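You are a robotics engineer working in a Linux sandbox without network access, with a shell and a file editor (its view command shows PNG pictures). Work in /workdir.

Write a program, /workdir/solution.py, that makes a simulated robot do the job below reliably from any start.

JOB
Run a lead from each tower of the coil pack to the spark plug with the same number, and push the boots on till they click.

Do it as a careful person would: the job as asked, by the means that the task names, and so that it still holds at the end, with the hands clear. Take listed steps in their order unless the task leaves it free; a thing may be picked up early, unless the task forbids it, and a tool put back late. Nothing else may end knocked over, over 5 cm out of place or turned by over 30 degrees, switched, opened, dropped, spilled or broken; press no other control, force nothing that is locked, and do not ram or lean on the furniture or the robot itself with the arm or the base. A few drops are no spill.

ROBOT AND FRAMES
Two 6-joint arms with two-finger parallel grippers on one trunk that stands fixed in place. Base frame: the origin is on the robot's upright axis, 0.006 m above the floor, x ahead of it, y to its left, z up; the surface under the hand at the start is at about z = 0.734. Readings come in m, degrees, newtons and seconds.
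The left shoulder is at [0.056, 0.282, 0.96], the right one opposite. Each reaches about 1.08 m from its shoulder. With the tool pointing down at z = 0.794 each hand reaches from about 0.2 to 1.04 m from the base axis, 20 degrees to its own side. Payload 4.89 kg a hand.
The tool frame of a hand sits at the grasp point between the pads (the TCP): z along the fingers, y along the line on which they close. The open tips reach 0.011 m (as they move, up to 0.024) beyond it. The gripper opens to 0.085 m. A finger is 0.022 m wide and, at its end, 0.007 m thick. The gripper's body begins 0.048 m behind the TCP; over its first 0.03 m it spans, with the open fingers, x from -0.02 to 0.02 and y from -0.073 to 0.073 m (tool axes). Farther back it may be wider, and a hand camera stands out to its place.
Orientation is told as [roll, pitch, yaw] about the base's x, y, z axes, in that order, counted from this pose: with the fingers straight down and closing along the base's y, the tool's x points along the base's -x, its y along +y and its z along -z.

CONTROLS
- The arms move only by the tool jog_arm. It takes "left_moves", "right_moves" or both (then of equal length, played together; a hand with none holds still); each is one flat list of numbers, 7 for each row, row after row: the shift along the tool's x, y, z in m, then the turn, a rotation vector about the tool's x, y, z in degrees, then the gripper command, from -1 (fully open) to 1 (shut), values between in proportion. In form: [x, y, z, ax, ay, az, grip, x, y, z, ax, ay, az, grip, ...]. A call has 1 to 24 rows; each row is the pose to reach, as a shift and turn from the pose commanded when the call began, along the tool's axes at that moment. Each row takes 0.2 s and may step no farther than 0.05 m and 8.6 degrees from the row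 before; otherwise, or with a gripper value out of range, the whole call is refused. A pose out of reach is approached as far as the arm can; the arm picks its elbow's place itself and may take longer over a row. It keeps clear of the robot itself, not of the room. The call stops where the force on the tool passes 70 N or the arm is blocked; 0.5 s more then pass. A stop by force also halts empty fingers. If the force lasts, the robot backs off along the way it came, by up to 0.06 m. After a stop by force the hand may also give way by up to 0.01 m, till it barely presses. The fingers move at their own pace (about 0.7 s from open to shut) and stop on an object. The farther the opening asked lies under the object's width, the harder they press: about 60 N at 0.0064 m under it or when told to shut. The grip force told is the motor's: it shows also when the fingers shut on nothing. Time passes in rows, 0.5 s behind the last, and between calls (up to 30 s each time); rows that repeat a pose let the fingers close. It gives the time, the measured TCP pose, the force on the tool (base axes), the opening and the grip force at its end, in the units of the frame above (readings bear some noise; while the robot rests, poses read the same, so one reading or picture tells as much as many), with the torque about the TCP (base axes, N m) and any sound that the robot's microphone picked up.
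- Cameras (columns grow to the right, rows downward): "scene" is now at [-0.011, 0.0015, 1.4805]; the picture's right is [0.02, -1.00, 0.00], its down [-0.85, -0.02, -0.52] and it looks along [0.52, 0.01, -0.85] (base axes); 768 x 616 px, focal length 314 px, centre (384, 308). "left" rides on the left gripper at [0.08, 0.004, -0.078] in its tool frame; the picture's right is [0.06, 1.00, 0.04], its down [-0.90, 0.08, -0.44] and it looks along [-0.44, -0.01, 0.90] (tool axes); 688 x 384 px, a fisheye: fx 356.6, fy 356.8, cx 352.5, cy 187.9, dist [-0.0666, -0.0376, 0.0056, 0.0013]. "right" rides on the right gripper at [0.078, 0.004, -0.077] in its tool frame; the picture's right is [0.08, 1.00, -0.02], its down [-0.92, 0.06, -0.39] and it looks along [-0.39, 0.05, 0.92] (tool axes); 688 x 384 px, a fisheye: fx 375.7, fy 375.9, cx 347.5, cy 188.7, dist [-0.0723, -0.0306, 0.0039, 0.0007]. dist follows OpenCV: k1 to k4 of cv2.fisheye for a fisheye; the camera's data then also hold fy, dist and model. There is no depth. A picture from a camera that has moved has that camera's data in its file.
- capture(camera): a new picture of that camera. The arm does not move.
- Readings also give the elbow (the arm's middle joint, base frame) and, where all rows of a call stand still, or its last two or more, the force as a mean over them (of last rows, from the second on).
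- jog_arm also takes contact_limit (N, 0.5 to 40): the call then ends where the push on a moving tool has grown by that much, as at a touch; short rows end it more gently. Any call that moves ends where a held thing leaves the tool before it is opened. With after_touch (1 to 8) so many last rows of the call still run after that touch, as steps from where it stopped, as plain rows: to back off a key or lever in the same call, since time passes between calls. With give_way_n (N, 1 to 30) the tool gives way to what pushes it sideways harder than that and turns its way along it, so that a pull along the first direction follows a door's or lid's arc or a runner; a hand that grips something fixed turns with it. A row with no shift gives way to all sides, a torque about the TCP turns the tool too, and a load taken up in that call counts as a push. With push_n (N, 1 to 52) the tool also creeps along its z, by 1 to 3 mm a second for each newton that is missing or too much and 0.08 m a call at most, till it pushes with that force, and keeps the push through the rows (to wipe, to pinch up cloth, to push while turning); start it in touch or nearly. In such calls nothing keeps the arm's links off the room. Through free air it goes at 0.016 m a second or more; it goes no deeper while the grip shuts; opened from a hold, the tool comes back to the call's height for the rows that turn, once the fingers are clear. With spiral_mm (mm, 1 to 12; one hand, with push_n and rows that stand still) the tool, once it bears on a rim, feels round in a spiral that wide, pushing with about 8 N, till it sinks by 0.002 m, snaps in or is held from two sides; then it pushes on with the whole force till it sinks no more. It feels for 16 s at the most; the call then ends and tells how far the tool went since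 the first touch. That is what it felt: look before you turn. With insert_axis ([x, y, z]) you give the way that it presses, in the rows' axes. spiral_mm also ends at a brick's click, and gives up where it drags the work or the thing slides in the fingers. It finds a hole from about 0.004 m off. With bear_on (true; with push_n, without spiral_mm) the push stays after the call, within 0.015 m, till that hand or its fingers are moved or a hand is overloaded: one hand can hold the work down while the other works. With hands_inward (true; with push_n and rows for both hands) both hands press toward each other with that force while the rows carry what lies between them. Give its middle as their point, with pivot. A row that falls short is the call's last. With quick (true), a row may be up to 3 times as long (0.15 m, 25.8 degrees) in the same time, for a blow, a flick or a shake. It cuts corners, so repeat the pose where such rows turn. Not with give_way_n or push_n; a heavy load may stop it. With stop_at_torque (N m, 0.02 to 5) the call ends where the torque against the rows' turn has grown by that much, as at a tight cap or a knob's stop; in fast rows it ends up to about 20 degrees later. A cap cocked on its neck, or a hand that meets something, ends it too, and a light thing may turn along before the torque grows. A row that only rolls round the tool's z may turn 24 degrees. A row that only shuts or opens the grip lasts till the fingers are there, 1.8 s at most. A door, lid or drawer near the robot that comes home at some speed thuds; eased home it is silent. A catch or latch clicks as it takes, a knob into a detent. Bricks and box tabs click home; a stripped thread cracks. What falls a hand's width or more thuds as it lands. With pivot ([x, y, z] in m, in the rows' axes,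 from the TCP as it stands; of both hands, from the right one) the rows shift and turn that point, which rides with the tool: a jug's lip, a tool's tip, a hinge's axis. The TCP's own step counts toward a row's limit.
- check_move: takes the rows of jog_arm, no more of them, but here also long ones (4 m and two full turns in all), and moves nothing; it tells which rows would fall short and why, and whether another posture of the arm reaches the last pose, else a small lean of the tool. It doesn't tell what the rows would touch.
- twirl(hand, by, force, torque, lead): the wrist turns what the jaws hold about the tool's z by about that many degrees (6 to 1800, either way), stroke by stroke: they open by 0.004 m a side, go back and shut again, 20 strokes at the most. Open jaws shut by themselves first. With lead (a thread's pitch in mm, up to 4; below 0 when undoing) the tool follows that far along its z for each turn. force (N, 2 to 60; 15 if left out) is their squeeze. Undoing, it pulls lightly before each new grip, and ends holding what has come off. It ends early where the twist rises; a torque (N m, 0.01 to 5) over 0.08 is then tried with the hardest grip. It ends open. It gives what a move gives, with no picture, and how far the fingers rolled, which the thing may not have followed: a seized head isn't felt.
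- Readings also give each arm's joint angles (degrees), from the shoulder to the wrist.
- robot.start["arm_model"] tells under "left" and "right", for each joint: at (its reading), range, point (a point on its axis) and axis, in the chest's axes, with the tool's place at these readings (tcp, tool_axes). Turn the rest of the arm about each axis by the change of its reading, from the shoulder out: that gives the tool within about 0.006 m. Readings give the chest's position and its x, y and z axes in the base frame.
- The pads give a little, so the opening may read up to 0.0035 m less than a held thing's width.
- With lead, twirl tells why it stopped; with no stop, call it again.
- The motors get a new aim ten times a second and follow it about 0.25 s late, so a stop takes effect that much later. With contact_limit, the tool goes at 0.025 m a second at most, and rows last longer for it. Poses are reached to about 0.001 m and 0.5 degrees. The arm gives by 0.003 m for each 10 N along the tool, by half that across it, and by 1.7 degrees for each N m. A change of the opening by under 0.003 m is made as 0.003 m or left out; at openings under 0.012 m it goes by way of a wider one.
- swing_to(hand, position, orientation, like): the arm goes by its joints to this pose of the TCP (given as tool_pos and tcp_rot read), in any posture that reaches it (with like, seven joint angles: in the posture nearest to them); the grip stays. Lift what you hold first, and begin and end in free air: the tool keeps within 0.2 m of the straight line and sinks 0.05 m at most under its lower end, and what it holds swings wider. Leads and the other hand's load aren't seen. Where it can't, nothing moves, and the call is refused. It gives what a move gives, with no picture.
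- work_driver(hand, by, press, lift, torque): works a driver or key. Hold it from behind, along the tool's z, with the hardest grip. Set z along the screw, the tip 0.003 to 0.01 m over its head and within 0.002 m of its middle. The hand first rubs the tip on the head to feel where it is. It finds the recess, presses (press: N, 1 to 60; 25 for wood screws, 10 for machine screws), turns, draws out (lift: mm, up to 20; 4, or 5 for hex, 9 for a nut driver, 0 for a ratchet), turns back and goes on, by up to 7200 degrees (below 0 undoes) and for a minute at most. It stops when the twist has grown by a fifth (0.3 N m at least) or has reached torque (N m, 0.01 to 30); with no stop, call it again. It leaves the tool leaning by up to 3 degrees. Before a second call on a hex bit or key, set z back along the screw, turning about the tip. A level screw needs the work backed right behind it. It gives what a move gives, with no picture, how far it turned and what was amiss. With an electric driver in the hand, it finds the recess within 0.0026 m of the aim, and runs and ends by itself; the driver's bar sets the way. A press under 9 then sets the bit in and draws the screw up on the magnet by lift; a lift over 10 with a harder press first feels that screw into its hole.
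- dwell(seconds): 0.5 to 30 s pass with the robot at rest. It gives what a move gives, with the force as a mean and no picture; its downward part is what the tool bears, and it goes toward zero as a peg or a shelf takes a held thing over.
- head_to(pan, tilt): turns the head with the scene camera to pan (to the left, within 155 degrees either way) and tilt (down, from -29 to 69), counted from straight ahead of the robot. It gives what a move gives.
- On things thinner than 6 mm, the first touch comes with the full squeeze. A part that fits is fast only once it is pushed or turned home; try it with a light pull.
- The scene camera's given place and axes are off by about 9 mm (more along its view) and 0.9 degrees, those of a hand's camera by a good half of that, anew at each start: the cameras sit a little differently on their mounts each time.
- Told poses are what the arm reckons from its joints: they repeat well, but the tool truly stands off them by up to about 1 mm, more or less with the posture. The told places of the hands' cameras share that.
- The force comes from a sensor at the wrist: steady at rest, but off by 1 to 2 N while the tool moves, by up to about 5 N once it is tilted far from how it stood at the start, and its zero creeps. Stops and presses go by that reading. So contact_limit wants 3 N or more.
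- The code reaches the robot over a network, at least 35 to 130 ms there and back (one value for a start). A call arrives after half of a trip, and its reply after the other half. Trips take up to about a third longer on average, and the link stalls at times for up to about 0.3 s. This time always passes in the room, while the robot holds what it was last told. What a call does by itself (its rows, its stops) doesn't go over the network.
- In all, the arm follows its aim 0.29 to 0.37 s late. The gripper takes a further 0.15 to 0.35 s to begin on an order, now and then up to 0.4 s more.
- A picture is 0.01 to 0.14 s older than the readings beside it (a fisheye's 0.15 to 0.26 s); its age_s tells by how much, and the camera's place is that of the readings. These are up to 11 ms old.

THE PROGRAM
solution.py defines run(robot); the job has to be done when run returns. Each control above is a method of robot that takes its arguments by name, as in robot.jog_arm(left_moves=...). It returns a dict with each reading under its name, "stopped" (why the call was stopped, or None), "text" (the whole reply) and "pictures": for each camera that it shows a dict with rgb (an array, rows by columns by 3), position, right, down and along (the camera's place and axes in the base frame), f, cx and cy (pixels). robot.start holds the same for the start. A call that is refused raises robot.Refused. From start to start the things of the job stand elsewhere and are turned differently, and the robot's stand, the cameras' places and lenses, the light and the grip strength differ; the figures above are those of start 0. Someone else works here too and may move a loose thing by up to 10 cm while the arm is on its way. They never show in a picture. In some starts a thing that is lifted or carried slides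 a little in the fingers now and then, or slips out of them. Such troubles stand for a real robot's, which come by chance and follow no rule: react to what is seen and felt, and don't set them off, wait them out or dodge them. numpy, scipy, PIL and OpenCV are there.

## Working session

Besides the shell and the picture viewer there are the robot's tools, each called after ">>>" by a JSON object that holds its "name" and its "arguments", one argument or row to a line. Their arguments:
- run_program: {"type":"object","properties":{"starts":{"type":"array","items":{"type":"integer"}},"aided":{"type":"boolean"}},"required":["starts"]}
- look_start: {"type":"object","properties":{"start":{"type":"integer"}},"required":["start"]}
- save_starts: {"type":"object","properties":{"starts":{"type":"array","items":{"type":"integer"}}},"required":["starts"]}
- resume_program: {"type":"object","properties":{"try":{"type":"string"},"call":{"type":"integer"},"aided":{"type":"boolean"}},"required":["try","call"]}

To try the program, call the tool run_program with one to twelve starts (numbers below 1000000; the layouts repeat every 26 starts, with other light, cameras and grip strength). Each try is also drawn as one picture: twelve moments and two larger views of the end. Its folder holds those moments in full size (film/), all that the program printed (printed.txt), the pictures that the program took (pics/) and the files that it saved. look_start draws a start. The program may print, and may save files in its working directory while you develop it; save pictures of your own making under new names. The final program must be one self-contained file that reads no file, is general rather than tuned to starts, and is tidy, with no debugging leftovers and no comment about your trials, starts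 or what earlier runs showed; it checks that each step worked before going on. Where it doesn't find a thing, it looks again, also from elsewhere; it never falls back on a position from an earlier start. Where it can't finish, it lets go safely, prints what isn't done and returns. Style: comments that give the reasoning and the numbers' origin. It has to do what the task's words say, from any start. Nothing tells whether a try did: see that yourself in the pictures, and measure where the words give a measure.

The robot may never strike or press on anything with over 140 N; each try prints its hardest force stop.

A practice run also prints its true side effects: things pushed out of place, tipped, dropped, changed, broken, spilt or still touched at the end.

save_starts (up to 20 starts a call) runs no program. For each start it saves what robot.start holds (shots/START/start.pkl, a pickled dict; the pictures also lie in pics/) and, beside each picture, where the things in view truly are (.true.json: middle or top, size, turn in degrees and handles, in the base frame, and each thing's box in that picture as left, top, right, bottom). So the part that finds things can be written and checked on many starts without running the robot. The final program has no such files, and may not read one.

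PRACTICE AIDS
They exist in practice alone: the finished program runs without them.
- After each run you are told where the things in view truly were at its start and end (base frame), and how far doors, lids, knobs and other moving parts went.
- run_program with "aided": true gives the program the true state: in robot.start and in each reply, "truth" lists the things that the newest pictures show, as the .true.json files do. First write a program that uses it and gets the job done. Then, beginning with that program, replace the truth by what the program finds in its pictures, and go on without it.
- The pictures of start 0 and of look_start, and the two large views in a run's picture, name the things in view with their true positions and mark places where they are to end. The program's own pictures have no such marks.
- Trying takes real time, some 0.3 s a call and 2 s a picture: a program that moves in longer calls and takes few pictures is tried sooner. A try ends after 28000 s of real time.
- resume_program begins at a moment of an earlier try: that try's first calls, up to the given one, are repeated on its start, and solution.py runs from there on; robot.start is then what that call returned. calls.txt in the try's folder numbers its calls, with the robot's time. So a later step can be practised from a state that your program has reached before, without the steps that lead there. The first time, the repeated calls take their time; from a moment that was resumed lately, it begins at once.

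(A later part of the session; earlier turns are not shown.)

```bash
        rig = self.rig
        shut = {hand: rig.width(hand) + 0.01 for hand in HANDS if rig.opening[hand] < 0.018}
        if shut:
            rig.set_opening(shut)
        self.held = {}
        poses = {hand: rig.pose(hand) for hand in HANDS}
        for height, step in ((0.125, 0.015), (TRAVEL_HEIGHT, 0.04)):
            goals = {hand: (position + axes[:, 2] * (height - position[2]) / axes[2, 2], axes)
                     for hand, (position, axes) in poses.items() if position[2] < height - 0.01}
            if goals:
                rig.move(goals, step)
        rig.opening = dict.fromkeys(HANDS, FULL_OPEN)
        rig.travel({hand: rig.within_reach(hand, np.array([-0.14, -0.17 + 0.26 * SIDE[hand], 0.22]),
                                           tool_axes()) for hand in HANDS})

    def move_aside(self, scene, lead, grip):
        """Carry part of a lead to where its boots can be taken."""
        rig, hand = self.rig, grip.hand
        goal = scene.goal_for(lead, grip)
        log("shift", hand, grip.point, round(grip.yaw), grip.lean, bool(grip.boot), goal and (goal[0], round(heading(-goal[1][:, 0])), goal[2]))
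        self.misses.append(grip.point)
        if goal is None or not self.take({hand: grip}):
            return
        position, axes, over_loops = goal
        height = 0.095 if over_loops else max(0.045, grip.position[2])
        start = np.r_[rig.pose(hand)[0][:2], height]
        # Straight out from between the posts first, and only then sideways.
        out = np.r_[min(start[0], max(position[0], -0.11)), start[1:]]
        for pose in ((start, grip.axes), (out, grip.axes), (np.r_[position[:2], height], axes)):
            if not rig.move({hand: pose}, 0.005, contact_limit=12):
                break
        here, axes = rig.pose(hand)
        rig.move({hand: (np.r_[here[:2], position[2]], axes)}, 0.004, contact_limit=6)

    # ----- fitting a lead -----

    def tool_pose_for(self, hand, mouth, yaw=0.0):
        """The tool pose that holds the boot level along `yaw`, with its mouth at this place."""
        boot = self.held[hand]
        axes = tool_axes(pitch=-np.degrees(np.arcsin(boot.axis[2])), yaw=yaw)
        return mouth - axes @ boot.mouth, axes

    def stretched_poses(self, length, middle, height):
        """Tool poses that hold a lead along the engine, with 25 mm of slack."""
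        half = length / 2 + BOOT_HALF - 0.0125
        return {hand: self.rig.within_reach(
            hand, np.array([-0.16, middle + SIDE[hand] * half, height + 0.017]),
            tool_axes(yaw=90 * SIDE[hand])) for hand in HANDS}

    def joined(self):
        """Draw the hands apart till the cable is taut: only then does the other hand feel it."""
        rig = self.rig
        home = rig.pose("left")
        apart = unit(home[0] - rig.pose("right")[0])
        idle = rig.force("right")
        rig.nudge("left", 0.012 * apart, rows=2)
        for _ in range(10):
            if not rig.nudge("left", 0.004 * apart):
                break
            log("pull", round(norm(rig.pose("left")[0] - rig.pose("right")[0]), 4), rig.force("right") - idle)
            if (rig.force("right") - idle) @ apart > 2.0:
                break
        taut = (rig.force("right") - idle) @ apart > 2.0
        rig.move({"left": home}, 0.02)
        return taut

    def fit_lead(self, lead, grips, number):
        rig = self.rig
        if not self.take(grips):
            self.misses += [grip.point for hand, grip in grips.items() if not self.holds(hand)]
            return
        for hand, grip in grips.items():
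            # The boot's height is known here, so this picture tells its size, by which later
            # pictures tell its height. The pads have set it square between them.
            boot = grip.boot.in_frame(*rig.pose(hand))
            self.held[hand] = Boot(boot.centre * (1, 0, 1), boot.axis * (1, 0, 1), boot.size)
            self.look_in_hand(hand, (0.003, 0.0005, 0.0001, 0.01, 0.05, 0.02), (0.003, 0.001))
        lifted = {hand: grip.pose(max(0.09 - grip.position[2], 0.01)) for hand, grip in grips.items()}
        middle = np.mean([self.posts[hand, number][1] for hand in HANDS])
        going = rig.move(lifted, 0.005, contact_limit=15)
        if going and len(grips) == 2:
            going = rig.travel(self.stretched_poses(lead.length, middle, CARRY_HEIGHT), step=0.015)
            if going and not self.joined() and all(map(self.holds, HANDS)):
                print("these two boots are not on one lead; putting them back")
                self.strangers.append(np.array([grip.point for grip in grips.values()]))
                rig.travel(lifted, step=0.015)
                rig.move({hand: grip.pose(0.004) for hand, grip in grips.items()}, 0.005,
                         contact_limit=6)
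                return
        if not (going and all(map(self.holds, grips)) and self.plug_in(list(grips), number)):
            self.lay_down(lead, middle)

    def lay_down(self, lead, middle):
        """Lay the lead out straight on the bench with whichever hands still hold it."""
        rig = self.rig
        hands = [hand for hand in self.held if self.holds(hand)]
        print("laying the lead down to take it anew")
        if not hands:
            return
        rig.move({hand: (np.r_[min(position[0], -0.1), position[1:]], axes)
                  for hand in hands for position, axes in [rig.pose(hand)]}, 0.004, contact_limit=25)
        if not lead.posts:
            rig.move({hand: (np.r_[rig.pose(hand)[0][:2], CARRY_HEIGHT + 0.017], rig.pose(hand)[1])
                      for hand in hands}, 0.005, contact_limit=15)
            poses = self.stretched_poses(lead.length + 0.12 * (len(hands) == 1), middle, CARRY_HEIGHT)
            rig.travel({hand: poses[hand] for hand in hands}, step=0.01)
        rig.move({hand: (np.r_[rig.pose(hand)[0][:2], 0.032], rig.pose(hand)[1]) for hand in hands},
                 0.005, contact_limit=6)

    def plug_in(self, hands, number):
        """Start the held boots on their posts, then push them home. False if they didn't start."""
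        rig = self.rig

        def before_tips(gap, rise):
            return {hand: self.tool_pose_for(
                hand, self.posts[hand, number] + (-POST_TIP - gap, 0, rise)) for hand in hands}

        rise = CARRY_HEIGHT - POST_HEIGHT
        if not rig.travel(before_tips(0.05, rise), step=0.015, settle=2):
            return False
        for hand in hands:
            self.look_in_hand(hand, (0.005, 0.0001, 0.003, 0.002, 0.1, 0.001), (0.006, 0.003, 0.001))
        if not (rig.move(before_tips(0.008, rise), 0.015)
                and rig.move(before_tips(0.008, 0.0), 0.005, contact_limit=12)
                and rig.move(before_tips(0.004, 0.0), 0.004, 1)):
            return False
        idle = {hand: rig.force(hand) for hand in hands}
        for hand in hands:
            self.tried.add((hand, number))
            if not self.start_boot(hand, self.posts[hand, number], idle[hand]):
                return False
        for hand in hands:
            self.seat((hand, number), idle[hand])
        return True

    def depth(self, hand, post):
        """How far the held boot's mouth is past the post's tip."""
        position, axes = self.rig.pose(hand)
        return (position + axes @ self.held[hand].mouth - post)[0] + POST_TIP

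    def advance(self, hand, by, idle):
        """Push on, giving way to side forces (0.2 to 0.3 mm for each N), which only add friction."""
        load = self.rig.force(hand) - idle
        self.rig.nudge(hand, np.r_[by, np.clip(load[1:] * (0.00015, 0.00025), -0.002, 0.002)])
        return -(self.rig.force(hand) - idle)[0]

    def start_boot(self, hand, post, idle):
        """Slip the boot 12 mm over the post. One camera is least sure of its height, so that varies."""
        rig = self.rig
        for rise in (0.0, 0.003, -0.003, 0.006, -0.006):
            if rise:
                rig.nudge(hand, -(self.depth(hand, post) + 0.011) * X, rows=3)
                rig.move({hand: self.tool_pose_for(hand, post + (-POST_TIP - 0.004, 0, rise))}, 0.004)
            push = 0.0
            while push < 14 and self.holds(hand):
                push = self.advance(hand, 0.004, idle)
                log("start", hand, round(self.depth(hand, post) * 1e3, 1), rig.force(hand) - idle, ((rig.pose(hand)[0] + rig.pose(hand)[1] @ self.held[hand].mouth - post)[1:] * 1e3).round(1))
                if self.depth(hand, post) > 0.011:
                    return self.holds(hand)
            if not self.holds(hand):
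                break
        return False

    def seat(self, key, idle):
        """Push a started boot till it clicks, and try it with a light pull."""
        rig, hand, post = self.rig, key[0], self.posts[key]
        clicked = False
        for _ in range(25):
            push = self.advance(hand, 0.0025, idle)
            log("seat", hand, round(self.depth(hand, post) * 1e3, 1), rig.force(hand) - idle)
            clicked = rig.heard("snap")
            if clicked or push > 54 or self.depth(hand, post) > POST_TIP - POST_SEAT + 0.006:
                break
        if clicked:
            depth = self.depth(hand, post)
            for _ in range(5):
                push = self.advance(hand, -(push + 6) / 3000, idle)
                log("tug", hand, round(self.depth(hand, post) * 1e3, 1), rig.force(hand) - idle)
                if push < -4 or self.depth(hand, post) < depth - 0.004:
                    break
            if push < -4:
                self.fast.add(key)
                print(f"{POST_NAME[hand]} {key[1]}: clicked on and stood a pull of {-push:.0f} N")
        self.advance(hand, -push / 3000, idle)

    # ----- the whole job -----

    def numbers_for(self, lead):
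        """The numbers that a lead may serve, the outermost plug last."""
        if lead.posts:
            return [number for _, number in lead.posts.values()]
        free = [number for number in DIGITS
                if not any((hand, number) in self.on_posts for hand in HANDS)]
        # The short lead spans only the nearest pair of posts, so no other may take that pair.
        nearest = min(DIGITS, key=lambda n: norm(self.posts["left", n] - self.posts["right", n]))
        short = lead.length < np.mean(CABLE_LENGTHS)
        return [number for number in free if (number == nearest) == short]

    def next_step(self, scene):
        ready, hindered = [], {"place": [], "crowd": []}
        for lead in scene.loose:
            grips = {}
            for hand in HANDS:
                if hand not in lead.posts:
                    grips[hand], hindrance = scene.boot_grip(lead, hand)
                    if hindrance:
                        hindered[hindrance].append((lead, hand))
            if grips and all(grips.values()):
                for number in self.numbers_for(lead):
                    plug, tower = (self.posts[hand, number] for hand in HANDS)
                    harm = scene.harm(lead, plug, tower) + plug[1] - 10 * len(lead.posts)
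                    ready.append((harm, lead, grips, number))
        log("ready", [(round(r[0], 2), scene.loose.index(r[1]), r[3]) for r in ready], {k: [(scene.loose.index(l), h) for l, h in v] for k, v in hindered.items()})
        # Boots by the engine are fetched out first: fitted leads would bar the way to them.
        ends = hindered["place"] or ([] if ready else hindered["crowd"])
        handles = [(*scene.handle_for(lead, hand), lead) for lead, hand in ends]
        _, grip, lead = min(handles, key=lambda handle: handle[0], default=(0, None, None))
        if grip:
            self.move_aside(scene, lead, grip)
        elif ready:
            self.fit_lead(*min(ready, key=lambda option: option[0])[1:])
        else:
            raise GiveUp("nothing to do")
        self.let_go()

    def work(self):
        raws = self.set_up()
        for _ in range(16):
            scene = self.survey(raws)
            raws = None
            if len(self.fast) == 8:
                return
            self.next_step(scene)
        raise GiveUp("too many tries")


def run(robot):
    fitter = Fitter(robot)
    try:
        fitter.work()
        print("done: all four leads are clicked on")
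    except (GiveUp, robot.Refused) as reason:
        print(f"not finished: {reason}")
EOF
python3 - <<'EOF'
p='/workdir/parts/45_leads.py'; s=open(p).read()
s=s.replace('''        self.boots = dict(zip(HANDS, boots[::order]))
''','''        self.boots = dict(zip(HANDS, boots[::order]))
        self.posts = {}     # hand: the post that the boot at that end already sits on

    def ends(self):
        """The centres of the left and the right boot; an unseen one continues the cable."""
        return [boot.centre if boot else course[0] + BOOT_HALF * unit(course[0] - course[:8][-1])
                for boot, course in zip(self.boots.values(), (self.course, self.course[::-1]))]
''')
open(p,'w').write(s)
p='/workdir/parts/40_boots.py'; s=open(p).read()
s=s.replace('''    def _grey_at(self''','''    def boot_on(self, post):
        """The boot that sits on a post, whether fully or part of the way; None if there is none."""
        guesses = [Boot(post - (POST_SEAT + BOOT_HALF + out) * X, X) for out in (0, 0.008, 0.016)]
        fits = [fit_boot(guess, self.views_of(guess), (0.004, 0.001, 0.001, 0.03, 0.03, 0.005),
                         (0.004, 0.002)) for guess in guesses]
        boot, found = max(fits, key=lambda fit: fit[1])
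        log("on post", post, [(round(b.tail[0], 4), round(f, 2)) for b, f in fits])
        return boot if found > 0.5 else None

    def _grey_at(self''')
open(p,'w').write(s)
EOF
cat > dev/tail.py <<'EOF'


# ======================= development only =======================
import pickle, time
np.set_printoptions(precision=4, suppress=True, linewidth=200, legacy="1.25")
def log(*a): print("  .", *a)
def _instrument():
    T0=time.time(); N=[0]; S={}
    jog=Rig.jog
    def jog2(self,rows,**o):
        r=jog(self,rows,**o)
        ex=[l for l in self.reply['text'].split('\n') if not l.startswith(('left','right','chest','head','time','stops so'))]
        if self.reply['stopped'] or ex: log('REPLY',self.reply['time_s'],self.reply['stopped'],[e[:150] for e in ex],[(h,self.pose(h)[0],self.force(h).round(1),self.width(h)) for h in rows])
        return r
    Rig.jog=jog2
    move=Rig.move
    def move2(self,goals,*a,**o):
        r=move(self,goals,*a,**o)
        if not r: log('MOVE FAILED',self.reply['time_s'],[(h,g[0],self._way_to(h,g).round(3)) for h,g in goals.items()])
        return r
    Rig.move=move2
    init=BenchMap.__init__
    def init2(self,cameras,clear): init(self,cameras,clear); S['bench']=self
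    BenchMap.__init__=init2
    lih=Fitter.look_in_hand; H=[]
    rp=Rig.raw_picture
    def rp2(self,name):
        o=self.robot.capture(camera=name); S['raw']=Camera(name,o['pictures'][name]); S['truth']=o.get('truth'); return S['raw']
    Rig.raw_picture=rp2
    def lih2(self,hand,*a,**k):
        g=self.held[hand]; r=lih(self,hand,*a,**k); c=self.rig.mount(hand); c.rgb=S['raw'].rgb; b=self.held[hand]; p,R=self.rig.pose(hand); t=None
        if S['truth']:
            t=[(((np.array(x['centre'])-self.rig.origin)@self.rig.axes)-p)@R for x in S['truth'] if x['name']=='lead boot']
            t=min(t,key=norm) if t else None; log('   true',t)
        H.append(dict(cam=c.__dict__,guess=(g.centre,g.axis,g.size),fit=(b.centre,b.axis,b.size),width=self.rig.width(hand),true=t,args=a,time=self.rig.reply['time_s']))
        pickle.dump(H,open('hand.pkl','wb')); return r
    Fitter.look_in_hand=lih2
    survey=Fitter.survey
    def survey2(self,*a,**k):
        sc=survey(self,*a,**k); M=S['bench']; n=N[0]; N[0]+=1
        print('=== survey',n,'robot',round(self.rig.reply['time_s']),'real',round(time.time()-T0))
        for l in sc.fitted+sc.loose: log('F' if l in sc.fitted else 'L',round(l.length,3),getattr(l,'info',''),[(b.centre.round(3),round(heading(b.axis))) if b else None for b in l.boots.values()],l.posts or '')
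        im=np.dstack([-M.grey[4],M.cable*np.clip(M.height/.04,0,1),M.cable]); im=np.ascontiguousarray(np.clip(im*255,0,255).astype(np.uint8))
        for k,l in enumerate(sc.fitted+sc.loose):
            col=[(255,255,255),(0,255,0),(255,255,0),(255,128,255)][k%4]
            cv2.polylines(im,[(M.cells(l.course)[:,::-1]*8).astype(np.int32)],False,col,1,shift=3)
            for b in l.boots.values():
                if b: cv2.polylines(im,[cv2.convexHull((M.cells(b.place(b.RIMS))[:,::-1]*8).astype(np.int32))],True,col,1,shift=3)
        cv2.imwrite(f'map{n:02d}.png',im[280:50:-1,::-1])
        pickle.dump(dict(cams=[c.__dict__ for c in M.cameras],clear=M.clear,origin=self.rig.origin,axes=self.rig.axes,mount=self.rig.mount_error,state={k:v for k,v in self.__dict__.items() if k in('posts','edges','tried','fast','misses','strangers')}),open(f'survey{n:02d}.pkl','wb'))
        return sc
    Fitter.survey=survey2
_instrument()
EOF
cat > dev/build.sh <<'EOF'
cd /workdir; cat parts/*.py dev/tail.py > solution.py; python3 -c "import ast;ast.parse(open('solution.py').read())" && python3 -c "exec(open('solution.py').read())"
EOF
sed -i 's/^class Fake:/def log(*a): print("  .",*a)\nclass Fake:/' dev/lib.py; sh dev/build.sh; df -h /workdir | tail -1
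cat > dev/t10.py <<'EOF'
exec(open('/workdir/dev/lib.py').read())
np.set_printoptions(precision=3,legacy='1.25')
for s in map(int,sys.argv[1:]):
    rig,cams,L,b=load2(s); d,B=pickle.load(open(f'cache/M{s}.pkl','rb')); M=BenchMap.__new__(BenchMap); M.__dict__=d; B=[Boot(*q) for q in B]
    t=time.time(); _,F=find_leads(M,B,[],lambda a,b:False); edges=np.percentile(b,1,axis=0)[:2]-.012
    sc=Scene(rig,edges,M,[],F,[]); print(s,edges,[sc.burden(l) for l in F],len(sc.stray))
    for k,l in enumerate(F):
        for h in HANDS:
            g,why=sc.boot_grip(l,h)
            if why:
                c,g=sc.handle_for(l,h); G=g and sc.goal_for(l,g)
                print('   ',k,h[0],why,l.ends()[h=='right'][:2],round(c,2),g and (g.hand[0],g.point[:2],round(g.yaw),g.lean,bool(g.boot)),G and ((G[0]-g.position)[:2],round(heading(-G[1][:,0])-g.yaw)))
EOF
python3 dev/t10.py $(seq 0 25) 2>&1 | sed 's/array//g' | tail -90
```

```text
/dev/vda        252G  3.3G   78G   4% /
    3 r place [-0.246 -0.439] 0.02 ('r', ([-0.246, -0.439]), -73, -16, True) (([ 0.1  , -0.129]), 10)
1 [-0.315 -0.685] [0, 0, 0, 0] 102
    2 r crowd [-0.254 -0.35 ] 0.05 ('r', ([-0.272, -0.308]), -70, 0, False) (([0.09, 0.  ]), 0)
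    3 r place [-0.031 -0.35 ] 0.16 ('r', ([-0.046, -0.206]), -90, 0, False) (([-0.1 ,  0.05]), 0)
2 [-0.321 -0.692] [0, 0, 0, 1] 155
    0 l place [-0.061  0.072] 0.08 ('l', ([-0.07 ,  0.008]), 86, -5, False) (([-0.14,  0.  ]), 0)
    0 r place [-0.069 -0.289] 0.15 ('r', ([-0.092, -0.163]), -114, 0, False) (([-0.11,  0.01]), 10)
3 [-0.325 -0.685] [0, 0, 0, 0] 171
    0 r place [ 0.01 -0.42] 0.24 ('l', ([-0.056, -0.214]), 106, 0, False) (([-0.07, -0.03]), -10)
4 [-0.326 -0.692] [0, 0, 0, 1] 250
    0 l place [-0.088  0.068] 0.02 ('l', ([-0.088,  0.068]), 66, -16, True) (([-0.04,  0.  ]), 0)
    1 l place [-0.027 -0.097] 0.32 ('r', ([-0.022, -0.461]), 77, 0, True) (([-0.1 , -0.07]), 20)
    1 r place [-0.022 -0.461] -0.01 ('r', ([-0.022, -0.461]), 77, 0, True) (([-0.1 , -0.07]), 20)
5 [-0.327 -0.695] [1, 0, 0, 0] 44
    0 r place [-0.045 -0.271] 0.07 ('r', ([-0.051, -0.214]), -86, 0, False) (([-0.17,  0.05]), 0)
    1 l place [-0.024  0.069] 0.16 ('l', ([-0.091, -0.058]), 48, 0, False) (([-0.12,  0.08]), 0)
    1 r crowd [-0.133 -0.283] 0.06 ('r', ([-0.131, -0.236]), -99, 0, False) (([-0.02,  0.02]), 30)
    2 r place [-0.253 -0.312] 0.02 ('l', ([-0.253, -0.312]), -63, 0, True) (([0.04, 0.09]), 0)
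6 [-0.323 -0.683] [1, 0, 0, 1] 472
    0 l place [-0.067  0.13 ] 0.06 ('l', ([-0.066,  0.084]), 88, -5, False) (([-0.15, -0.05]), 0)
    0 r place [-0.095 -0.399] 0.02 ('r', ([-0.095, -0.399]), -92, 16, True) (([-0.1  ,  0.079]), 10)
    1 r place [-0.013 -0.224] 0.23 ('l', ([-0.092, -0.016]), 117, 0, False) (([-0.07,  0.  ]), -20)
    3 r place [-0.059 -0.345] 0.15 ('r', ([-0.052, -0.228]), -73, 5, False) (([-0.13, -0.02]), 0)
7 [-0.323 -0.686] [0, 1, 0, 1] 136
    0 r place [-0.085 -0.345] 0.12 ('r', ([-0.117, -0.243]), -68, 0, False) (([-0.04,  0.1 ]), 0)
8 [-0.319 -0.69 ] [0, 0, 0, 0] 943
    0 l place [-0.094  0.13 ] 0.02 ('l', ([-0.094,  0.13 ]), 56, -16, True) (([-0.031, -0.052]), 20)
    0 r crowd [-0.14  -0.373] 0.29 ('r', ([-0.14 , -0.373]), -70, 0, True) (([-0.08,  0.1 ]), 0)
    3 l place [-0.057  0.053] 0.27 ('r', ([-0.064, -0.196]), -97, 0, False) (([-0.17,  0.05]), 0)
    3 r place [-0.058 -0.32 ] 0.12 ('r', ([-0.064, -0.216]), -86, 0, False) (([-0.16,  0.04]), 0)
9 [-0.315 -0.693] [0, 0, 0, 0] 390
    2 l place [-0.306  0.255] 0.44 ('r', ([-0.298, -0.151]), -49, 0, False) (([ 0.09, -0.1 ]), -30)
    3 l place [-0.017 -0.019] 0.23 ('l', ([-0.042, -0.216]), 99, -5, False) (([-0.1, -0.1]), 10)
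    3 r place [-0.01  -0.382] 0.21 ('r', ([-0.043, -0.211]), 102, -5, False) (([-0.1, -0.1]), 10)
10 [-0.328 -0.689] [0, 0, 0, 0] 676
    1 l place [-0.044  0.019] 0.52 ('r', ([-0.067, -0.183]), -103, 0, False) (([-0.1 , -0.01]), 0)
    1 r place [-0.078 -0.351] 0.45 ('r', ([-0.067, -0.217]), -86, 0, False) (([-0.12, -0.13]), 0)
    2 l place [-0.09   0.041] 0.02 ('l', ([-0.09 ,  0.041]), 100, -16, True) (([-0.03, -0.01]), 0)
11 [-0.311 -0.688] [0, 0, 0, 1] 143
    1 l place [-0.037  0.167] 0.17 ('l', ([-0.119,  0.027]), 70, 0, False) (([-0.01,  0.05]), 10)
    3 r place [-0.061 -0.264] 0.06 ('r', ([-0.066, -0.218]), -87, 0, False) (([-0.07,  0.  ]), 0)
12 [-0.324 -0.663] [2, 0, 0, 0] 90
    0 l place [-0.041  0.017] 0.1 ('l', ([-0.082, -0.058]), 64, 0, False) (([-0.15, -0.05]), 0)
    1 r place [-0.065 -0.244] -0.0 ('r', ([-0.065, -0.244]), -50, 0, True) (([-0.06, -0.09]), 0)
    2 l place [-0.093  0.115] 0.02 ('l', ([-0.093,  0.115]), 86, -16, True) (([-0.11 , -0.078]), -20)
    2 r place [-0.013 -0.234] 0.22 ('l', ([-0.11 , -0.055]), 120, 0, False) (([-0.13, -0.11]), 0)
13 [-0.318 -0.692] [0, 0, 0, 0] 78
    0 r place [-0.056 -0.306] 0.11 ('r', ([-0.058, -0.218]), -86, 5, False) (([-0.18 , -0.001]), 20)
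    2 r place [-0.091 -0.371] 0.09 ('r', ([-0.106, -0.285]), -71, 0, False) (([-0.04,  0.  ]), 0)
14 [-0.323 -0.698] [0, 0, 0, 0] 454
    0 r crowd [-0.225 -0.338] 0.05 ('r', ([-0.206, -0.295]), -115, 0, False) (([0.02, 0.  ]), 0)
    3 l place [-0.033  0.054] 0.26 ('r', ([-0.069, -0.185]), -113, 0, False) (([-0.12, -0.03]), 10)
    3 r place [-0.083 -0.315] 0.1 ('r', ([-0.076, -0.228]), -86, 0, False) (([-0.09, -0.02]), 20)
15 [-0.325 -0.696] [0, 0, 0, 0] 2
    2 l place [-0.085 -0.032] 0.06 ('l', ([-0.1  , -0.077]), 67, 0, False) (([-0.04, -0.01]), 0)
16 [-0.323 -0.696] [0, 0, 1, 0] 92
    3 l place [-0.06   0.171] 0.02 ('l', ([-0.06 ,  0.171]), 102, -16, True) (([-0.08 , -0.028]), -20)
    3 r place [-0.057 -0.193] 0.02 ('l', ([-0.057, -0.193]), 56, -8, True) (([-0.12,  0.05]), 0)
17 [-0.326 -0.701] [0, 0, 0, 0] 43
    0 l place [-0.014 -0.004] 0.52 ('r', ([-0.06 , -0.197]), -90, 0, False) (([-0.16,  0.  ]), 0)
    0 r place [-0.055 -0.367] 0.48 ('r', ([-0.06 , -0.207]), -93, 0, False) (([-0.16,  0.01]), 0)
    1 l place [-0.07   0.015] 0.2 ('r', ([-0.097, -0.165]), -105, 0, False) (([-0.1,  0. ]), 0)
    3 l place [-0.059  0.123] 0.49 ('r', ([-0.091, -0.403]), -99, 8, True) (([-0.09 ,  0.049]), 20)
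    3 r place [-0.091 -0.403] 0.0 ('r', ([-0.091, -0.403]), -99, 8, True) (([-0.09 ,  0.049]), 20)
18 [-0.326 -0.689] [0, 0, 0, 0] 264
    0 l place [-0.05   0.159] inf None None
    0 r place [ 0.008 -0.211] inf None None
    3 l crowd [-0.167  0.029] 0.05 ('l', ([-0.139, -0.008]), 125, 0, False) (([0.  , 0.05]), 0)
19 [-0.317 -0.694] [1, 1, 0, 2] 21
    1 l place [-0.105  0.126] 0.0 ('l', ([-0.105,  0.126]), 77, -8, True) (([-0.02,  0.04]), 10)
    2 r crowd [-0.162 -0.276] 0.28 ('l', ([-0.166, -0.004]), 94, 0, False) (([0.02, 0.  ]), 10)
20 [-0.327 -0.682] [0, 0, 0, 0] 151
    0 r place [-0.07  -0.345] 0.13 ('r', ([-0.088, -0.232]), -76, 0, False) (([-0.06,  0.  ]), 0)
    1 l crowd [-0.211  0.151] 0.28 ('l', ([-0.211,  0.151]), 90, 0, True) (([0.02, 0.02]), 0)
21 [-0.317 -0.67 ] [0, 0, 0, 0] 369
    0 l place [-0.099 -0.022] 0.03 ('l', ([-0.099, -0.022]), 72, -16, True) (([-0.03,  0.  ]), 0)
    1 r place [-0.064 -0.359] 0.44 ('l', ([-0.08 ,  0.063]), 121, 0, False) (([-0.05, -0.08]), -10)
    2 r place [-0.304 -0.405] 0.0 ('r', ([-0.304, -0.405]), -94, -8, True) (([ 0.07, -0.03]), 0)
22 [-0.324 -0.699] [0, 1, 0, 0] 147
    0 r crowd [-0.132 -0.156] 0.3 ('r', ([-0.132, -0.156]), -70, 0, True) (([ 0.01, -0.02]), 0)
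    1 l crowd [-0.156  0.124] 0.29 ('l', ([-0.156,  0.124]), 79, 0, True) (([ 0.01, -0.06]), 0)
    1 r place [-0.097 -0.396] 0.02 ('r', ([-0.097, -0.396]), -72, 16, True) (([ 0.  , -0.06]), 0)
    2 l place [-0.25   0.276] -0.01 ('l', ([-0.25 ,  0.276]), 60, 8, True) (([0.05 , 0.021]), 20)
23 [-0.32 -0.7 ] [1, 0, 0, 0] 312
    1 r place [-0.246 -0.415] 0.0 ('r', ([-0.246, -0.415]), -96, -8, True) (([ 0.08, -0.03]), 10)
24 [-0.327 -0.702] [0, 0, 0, 0] 4
    0 r place [-0.264 -0.365] 0.01 ('r', ([-0.264, -0.365]), -100, -8, True) (([ 0.13, -0.05]), 0)
    2 l place [-0.069  0.043] 0.27 ('r', ([-0.057, -0.208]), -86, 0, False) (([-0.05,  0.03]), 20)
25 [-0.328 -0.677] [0, 0, 0, 0] 255
    2 l crowd [-0.192  0.057] 0.22 ('l', ([-0.181, -0.147]), 81, 0, False) (([0.08, 0.07]), 0)
```

```bash
cd /workdir && ls && wc -l parts/*.py dev/*.py && cat dev/build.sh && cat parts/10_head.py parts/20_rig.py
```

```text
cache
dev
parts
pics
runs
shots
solution.py
start0
view
   176 parts/10_head.py
   170 parts/20_rig.py
   142 parts/30_engine.py
    81 parts/35_labels.py
   229 parts/40_boots.py
   116 parts/45_leads.py
   167 parts/50_plan.py
   398 parts/60_work.py
    47 dev/base.py
    55 dev/cal0.py
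    24 dev/e1.py
    22 dev/e2.py
    50 dev/e3.py
    25 dev/e4.py
    49 dev/e5.py
    44 dev/e6.py
    19 dev/geo.py
    14 dev/geo2.py
    34 dev/lib.py
    15 dev/mont.py
    11 dev/montage.py
    35 dev/rough.py
    25 dev/rough2.py
    13 dev/t1.py
    12 dev/t10.py
     2 dev/t2.py
    11 dev/t3.py
    14 dev/t4.py
    16 dev/t5.py
    19 dev/t6.py
    16 dev/t7.py
    30 dev/t8.py
    11 dev/t9.py
    53 dev/tail.py
  2145 total
cd /workdir; cat parts/*.py dev/tail.py > solution.py; python3 -c "import ast;ast.parse(open('solution.py').read())" && python3 -c "exec(open('solution.py').read())"
"""Fit the four plug leads between the coil pack and the spark plugs.

Outline
  1. The head camera finds the engine roughly. That fixes the "bench frame", in which all else is
     reckoned: origin on the bench under the middle of the cylinder head's front face, x into that
     face (the way a boot is pushed), y to the left, z up. Lengths are in m, angles in degrees.
  2. Both hand cameras are calibrated on the bench's stains. They then measure and read the number
     labels, which give the places of the plugs and towers (both called "posts" below).
  3. Round by round the hand cameras survey the leads. A boot that the fingers can't get at is
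     first moved to a free place. Then each hand takes one boot of a lead, a light pull proves that
     they belong together, and both boots are pushed on till they click and tried with a light pull.
"""
import copy
import functools
import itertools

import cv2
import numpy as np
from scipy import ndimage, sparse
from scipy.optimize import least_squares, linear_sum_assignment
from scipy.sparse.csgraph import dijkstra
from scipy.spatial import cKDTree
from scipy.spatial.transform import Rotation

HANDS = ("left", "right")           # the left hand serves the plugs, the right hand the towers
SIDE = {"left": 1, "right": -1}
POST_NAME = {"left": "plug", "right": "tower"}
X, Y, Z = np.eye(3)

# Sizes of the parts, measured in calibrated close-up pictures. Places are always found anew.
ROW_MIDDLE = {"left": 0.0, "right": -0.32}      # y of the middle of each row of posts
ROW_PITCH = {"left": 0.08, "right": 0.04}
LABEL_SIZE = {"left": (0.024, 0.024), "right": (0.023, 0.021)}
LABEL_OVER_POST = {"left": 0.031, "right": 0.0275}
POST_HEIGHT = 0.060
POST_TIP = 0.049                    # a post's tip stands this far out of the labelled face
POST_SEAT = 0.0195                  # and the mouth of a seated boot this far
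CABLE_LENGTHS = (0.327, 0.485)      # one lead is short, three are long
CABLE_RADIUS = 0.0035
BOOT_RADIUS = 0.009
BOOT_HALF = 0.027                   # half a boot's length

# The gripper, from the robot's description.
FULL_OPEN = 0.085
FINGER_HALF_WIDTH = 0.011
FINGER_THICKNESS = 0.007
TOOL_DOWN = np.diag([-1.0, 1.0, -1.0])


class GiveUp(Exception):
    """The job can't be carried on."""


# ---------------------------------------------------------------------------------------------
# Geometry and cameras
# ---------------------------------------------------------------------------------------------

def norm(v):
    return np.linalg.norm(v, axis=-1)


def unit(v):
    return np.asarray(v, float) / (norm(v)[..., None] + 1e-12)


def turn(roll=0.0, pitch=0.0, yaw=0.0):
    return Rotation.from_euler("xyz", [roll, pitch, yaw], degrees=True).as_matrix()


def tool_axes(roll=0.0, pitch=0.0, yaw=0.0):
    """The tool's axes as columns. At yaw 0 its -x points ahead and its camera is behind it."""
    return turn(roll, pitch, yaw) @ TOOL_DOWN


def heading(v):
    return np.degrees(np.arctan2(v[1], v[0]))


def wrap(angle):
    return (angle + 180.0) % 360.0 - 180.0


def level_grid(xs, ys, z):
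    gx, gy = np.meshgrid(xs, ys, indexing="ij")
    return np.stack([gx, gy, np.full_like(gx, z)], -1)


def peak(score):
    """Height and place (row, column, between pixels) of a map's maximum; 0 if that is on its rim."""
    r, c = np.unravel_index(score.argmax(), score.shape)
    if not (0 < r < score.shape[0] - 1 and 0 < c < score.shape[1] - 1):
        return 0.0, np.array([r, c], float)
    shift = [0.5 * (a - b) / min(a - 2 * m + b, -1e-9)
             for a, m, b in (score[r - 1:r + 2, c], score[r, c - 1:c + 2])]
    return score[r, c], np.array([r, c]) + shift


class Camera:
    """A picture with its lens and its pose (axes: right, down, along, as columns)."""

    def __init__(self, name, data):
        self.name = name
        self.rgb = np.asarray(data["rgb"])
        self.pos = np.array(data["position"], float)
        u, _, vt = np.linalg.svd(np.array([data["right"], data["down"], data["along"]], float).T)
        self.axes = u @ vt
        self.focal = np.array([data["f"], data.get("fy", data["f"])])
        self.centre = np.array([data["cx"], data["cy"]])
        self.dist = np.array(data["dist"], float) if data.get("model") == "fisheye" else None

    def remounted(self, error):
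        """The same picture from a camera shifted and turned (radians) along its own axes."""
        other = copy.copy(self)
        other.pos = self.pos + self.axes @ error[:3]
        other.axes = self.axes @ Rotation.from_rotvec(error[3:]).as_matrix()
        return other

    def in_frame(self, origin, axes):
        other = copy.copy(self)
        other.pos = (self.pos - origin) @ axes
        other.axes = axes.T @ self.axes
        return other

    def _stretch(self, angle):
        k, a2 = self.dist, angle * angle
        return 1 + a2 * (k[0] + a2 * (k[1] + a2 * (k[2] + a2 * k[3])))

    def project(self, points):
        q = (np.asarray(points, float) - self.pos) @ self.axes
        if self.dist is None:
            return q[..., :2] / np.maximum(q[..., 2:], 1e-3) * self.focal + self.centre
        radius = norm(q[..., :2]) + 1e-12
        angle = np.arctan2(radius, q[..., 2])
        # Past the picture's rim (1.15 rad) the lens polynomial would fold back, so it is held.
        scale = angle * self._stretch(np.minimum(angle, 1.15)) / radius
        return q[..., :2] * scale[..., None] * self.focal + self.centre

    def sample(self, image, points):
        """The values of an image of this camera's size where the given points appear."""
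        return read_pixels(image, self.project(points))


def read_pixels(image, pixels):
    """Interpolated values at an array of pixels (column, row); zero outside the image."""
    flat = pixels.reshape(-1, pixels.shape[-2], 2).astype(np.float32)
    values = cv2.remap(image, flat, None, cv2.INTER_LINEAR)
    return values.reshape(pixels.shape[:-1] + image.shape[2:])


def finger_reach(opening):
    """How far the tips stand beyond the TCP: they swing on 57 mm links from 0.011 to 0.024."""
    return np.sqrt(0.057 ** 2 - (opening / 2 - 0.006) ** 2) - 0.033


def gripper_boxes(opening):
    """The gripper as boxes (low corner, high corner) in tool axes: pads, links and body."""
    tip, gap = finger_reach(opening), opening / 2
    knuckle = 0.063 + 0.12 * opening
    middle = (gap + 0.033 + knuckle) / 2
    half = [(FINGER_HALF_WIDTH, gap, gap + FINGER_THICKNESS, tip - 0.038, tip),
            (0.008, gap, gap + 0.014, tip - 0.038, tip - 0.012),
            (0.020, min(gap, 0.03), gap + 0.033, tip - 0.055, tip - 0.038),
            (0.020, 0.005, middle, tip - 0.070, tip - 0.055),
            (0.020, 0.0, knuckle, -0.090, tip - 0.070)]
    boxes = [((-0.053, -0.040, -0.200), (0.040, 0.040, -0.078))]
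    for x, y0, y1, z0, z1 in half:
        boxes += [((-x, y0, z0), (x, y1, z1)), ((-x, -y1, z0), (x, -y0, z1))]
    return np.array(boxes)


def box_points(low, high, step):
    """Points spread through a box, its corners included."""
    ticks = [np.linspace(a, b, int(np.ceil((b - a) / step)) + 1) for a, b in zip(low, high)]
    return np.stack(np.meshgrid(*ticks), -1).reshape(-1, 3)


# ---------------------------------------------------------------------------------------------
# The robot, seen from the bench frame
# ---------------------------------------------------------------------------------------------

class Rig:
    MAX_ROWS = 24

    def __init__(self, robot):
        self.robot = robot
        self.reply = robot.start
        self.origin, self.axes = np.zeros(3), np.eye(3)     # the bench frame in the base frame
        self.opening = {hand: FULL_OPEN for hand in HANDS}  # as commanded
        self.mount_error = {name: np.zeros(6) for name in HANDS + ("scene",)}
        self.told_mount = {
            hand: Camera(hand, robot.start["pictures"][hand]).in_frame(*self.pose(hand))
            for hand in HANDS}

    def shift_frame(self, origin, yaw):
        """Move the working frame to a place and heading given in the present one."""
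        self.origin = self.origin + self.axes @ origin
        self.axes = self.axes @ turn(yaw=yaw)

    def pose(self, hand):
        position = (np.array(self.reply[hand + "_tool_pos"]) - self.origin) @ self.axes
        return position, self.axes.T @ tool_axes(*self.reply[hand + "_tcp_rot"])

    def force(self, hand):
        return np.array(self.reply[hand + "_ft_force"]) @ self.axes

    def width(self, hand):
        return self.reply[hand + "_grip_width"]

    def mount(self, hand):
        """The hand's camera in tool axes."""
        return self.told_mount[hand].remounted(self.mount_error[hand])

    def raw_picture(self, name):
        return Camera(name, self.robot.capture(camera=name)["pictures"][name])

    def corrected(self, raw):
        return raw.remounted(self.mount_error[raw.name]).in_frame(self.origin, self.axes)

    def picture(self, name):
        return self.corrected(self.raw_picture(name))

    def rest(self, seconds=0.5):
        self.reply = self.robot.dwell(seconds=seconds)

    def _as_moves(self, rows):
        return {hand + "_moves": [float(value) for row in hand_rows
                                  for value in (*row, 1 - 2 * self.opening[hand] / FULL_OPEN)]
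                for hand, hand_rows in rows.items()}

    def jog(self, rows, **options):
        """Play rows of (shift, turn) for each hand named; True if nothing stopped them."""
        self.reply = self.robot.jog_arm(**self._as_moves(rows), **options)
        return not self.reply["stopped"]

    def _way_to(self, hand, goal):
        position, axes = self.pose(hand)
        twist = Rotation.from_matrix(axes.T @ goal[1]).as_rotvec(degrees=True)
        return np.r_[(goal[0] - position) @ axes, twist]

    def _part_way(self, hand, goal, share):
        position, axes = self.pose(hand)
        way = share * self._way_to(hand, goal)
        return position + axes @ way[:3], axes @ Rotation.from_rotvec(way[3:], True).as_matrix()

    def move(self, goals, step=0.04, settle=0, **options):
        """Move the hands together in straight lines to {hand: (position, axes)}.

        `step` is the longest row; turns are slowed in proportion, down to 3 degrees a row.
        `settle` rows at rest follow. True if the hands got there and nothing stopped them.
        """
        step_turn = np.clip(step * 300, 3.0, 8.0)
        left_over = np.inf
        while True:
            ways = {hand: self._way_to(hand, goal) for hand, goal in goals.items()}
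            if left_over <= self.MAX_ROWS:
                return all(norm(way[:3]) < 0.008 and norm(way[3:]) < 4 for way in ways.values())
            count = max(1, *(int(np.ceil(max(norm(way[:3]) / step, norm(way[3:]) / step_turn)))
                             for way in ways.values()))
            if count >= left_over:
                return False        # no nearer than before the last call: out of reach
            shares = np.minimum(np.arange(1, count + settle + 1) / count, 1)[:self.MAX_ROWS]
            if not self.jog({hand: np.outer(shares, way) for hand, way in ways.items()}, **options):
                return False
            left_over = count

    def travel(self, goals, **options):
        """Like move, but round the zone under each shoulder that the hand can't enter."""
        for _ in range(3):
            margin, share = min((self.reach_margin(hand, *self._part_way(hand, goal, share)), share)
                                for hand, goal in goals.items() for share in (0.25, 0.5, 0.75))
            if margin > 0:
                break
            if not self.move({hand: self.within_reach(hand, *self._part_way(hand, goal, share), 0.02)
                              for hand, goal in goals.items()}, **options):
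                return False
        return self.move(goals, **options)

    def nudge(self, hand, shift, rows=1, **options):
        """Shift the hand's aim. Against something fixed, that changes the force, not the place."""
        way = np.r_[shift @ self.pose(hand)[1], 0, 0, 0]
        return self.jog({hand: np.outer(np.arange(1, rows + 1) / rows, way)}, **options)

    def heard(self, sound):
        return any(line.startswith("heard") and sound in line
                   for line in self.reply["text"].splitlines())

    def set_opening(self, openings):
        self.opening.update(openings)
        self.jog({hand: np.zeros((2, 6)) for hand in openings})

    def shoulder(self, hand):
        """Where the arm's first two joint axes meet."""
        start = self.robot.start
        in_base = np.add(start["chest position"], start["arm_model"][hand]["point"][0])
        return (in_base - self.origin) @ self.axes

    def reach_margin(self, hand, position, axes):
        """How far tool places (one or many, same axes) lie inside the arm's working range.

        Link lengths are those of the arm model; the inner limits were probed with check_move.
        """
        wrist = position - 0.242 * axes[:, 2] - self.shoulder(hand)
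        radius = np.maximum(norm(wrist[..., :2]), 0.135)
        azimuth = np.arctan2(wrist[..., 1], wrist[..., 0]) + SIDE[hand] * np.arcsin(0.134 / radius)
        lean = np.arctan2(np.cos(azimuth) * axes[0, 2] + np.sin(azimuth) * axes[1, 2], -axes[2, 2])
        out = np.sqrt(radius ** 2 - 0.134 ** 2) - 0.1 * np.cos(lean)
        span = np.hypot(out, wrist[..., 2] - 0.1 * np.sin(lean))
        ahead = (self.origin + position @ self.axes.T)[..., 0]
        off_base_plate = np.maximum(ahead - 0.245, position[..., 2] - 0.11)
        # The last joint turns 175 degrees either way; a degree to spare counts as 2 mm.
        roll = 0.002 * (172 - np.abs(heading(-axes[:, 0]) - np.degrees(azimuth)))
        return np.min([0.812 - span, span - 0.16, out - 0.09, off_base_plate, roll], axis=0)

    def within_reach(self, hand, position, axes, margin=0.01):
        """The pose itself if it is in reach, else the nearest toward or away from the shoulder."""
        outward = unit((position - self.shoulder(hand)) * (1, 1, 0))
        choices = position + np.outer(sorted(np.arange(-30, 31) / 100, key=abs), outward)
        return choices[np.argmax(self.reach_margin(hand, choices, axes) > margin)], axes

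    def viewing_pose(self, hand, eye, tilt, yaw):
        """The tool pose that puts the camera at or near `eye`, looking `tilt` up from plumb."""
        mount = self.mount(hand)
        own_tilt = np.degrees(np.arctan2(-mount.axes[0, 2], mount.axes[2, 2]))
        axes = tool_axes(pitch=own_tilt - tilt, yaw=yaw)
        return self.within_reach(hand, np.asarray(eye) - axes @ mount.pos, axes)

    def look(self, views):
        """Raw pictures from {hand: (eye, tilt, yaw)}."""
        # Pictures are up to 0.26 s old, so two rows at rest come before them.
        goals = {hand: self.viewing_pose(hand, *view) for hand, view in views.items()}
        if not self.travel(goals, settle=2):
            self.rest()
        return [self.raw_picture(hand) for hand in views]

    def clear_view(self, hand, opening):
        """1 where the hand's camera sees past its own fingers and inside its picture circle."""
        mount = self.mount(hand)
        rows, columns = np.indices(mount.rgb.shape[:2])
        radius = norm((np.stack([columns, rows], -1) - mount.centre) / mount.focal)
        mask = (radius < 0.88).astype(np.uint8)
        for low, high in gripper_boxes(opening)[1:]:
            pixels = mount.project(box_points(low - 0.002, high + 0.002, 0.01))
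            cv2.fillConvexPoly(mask, cv2.convexHull(pixels.astype(np.int32)), 0)
        return mask.astype(np.float32)
```

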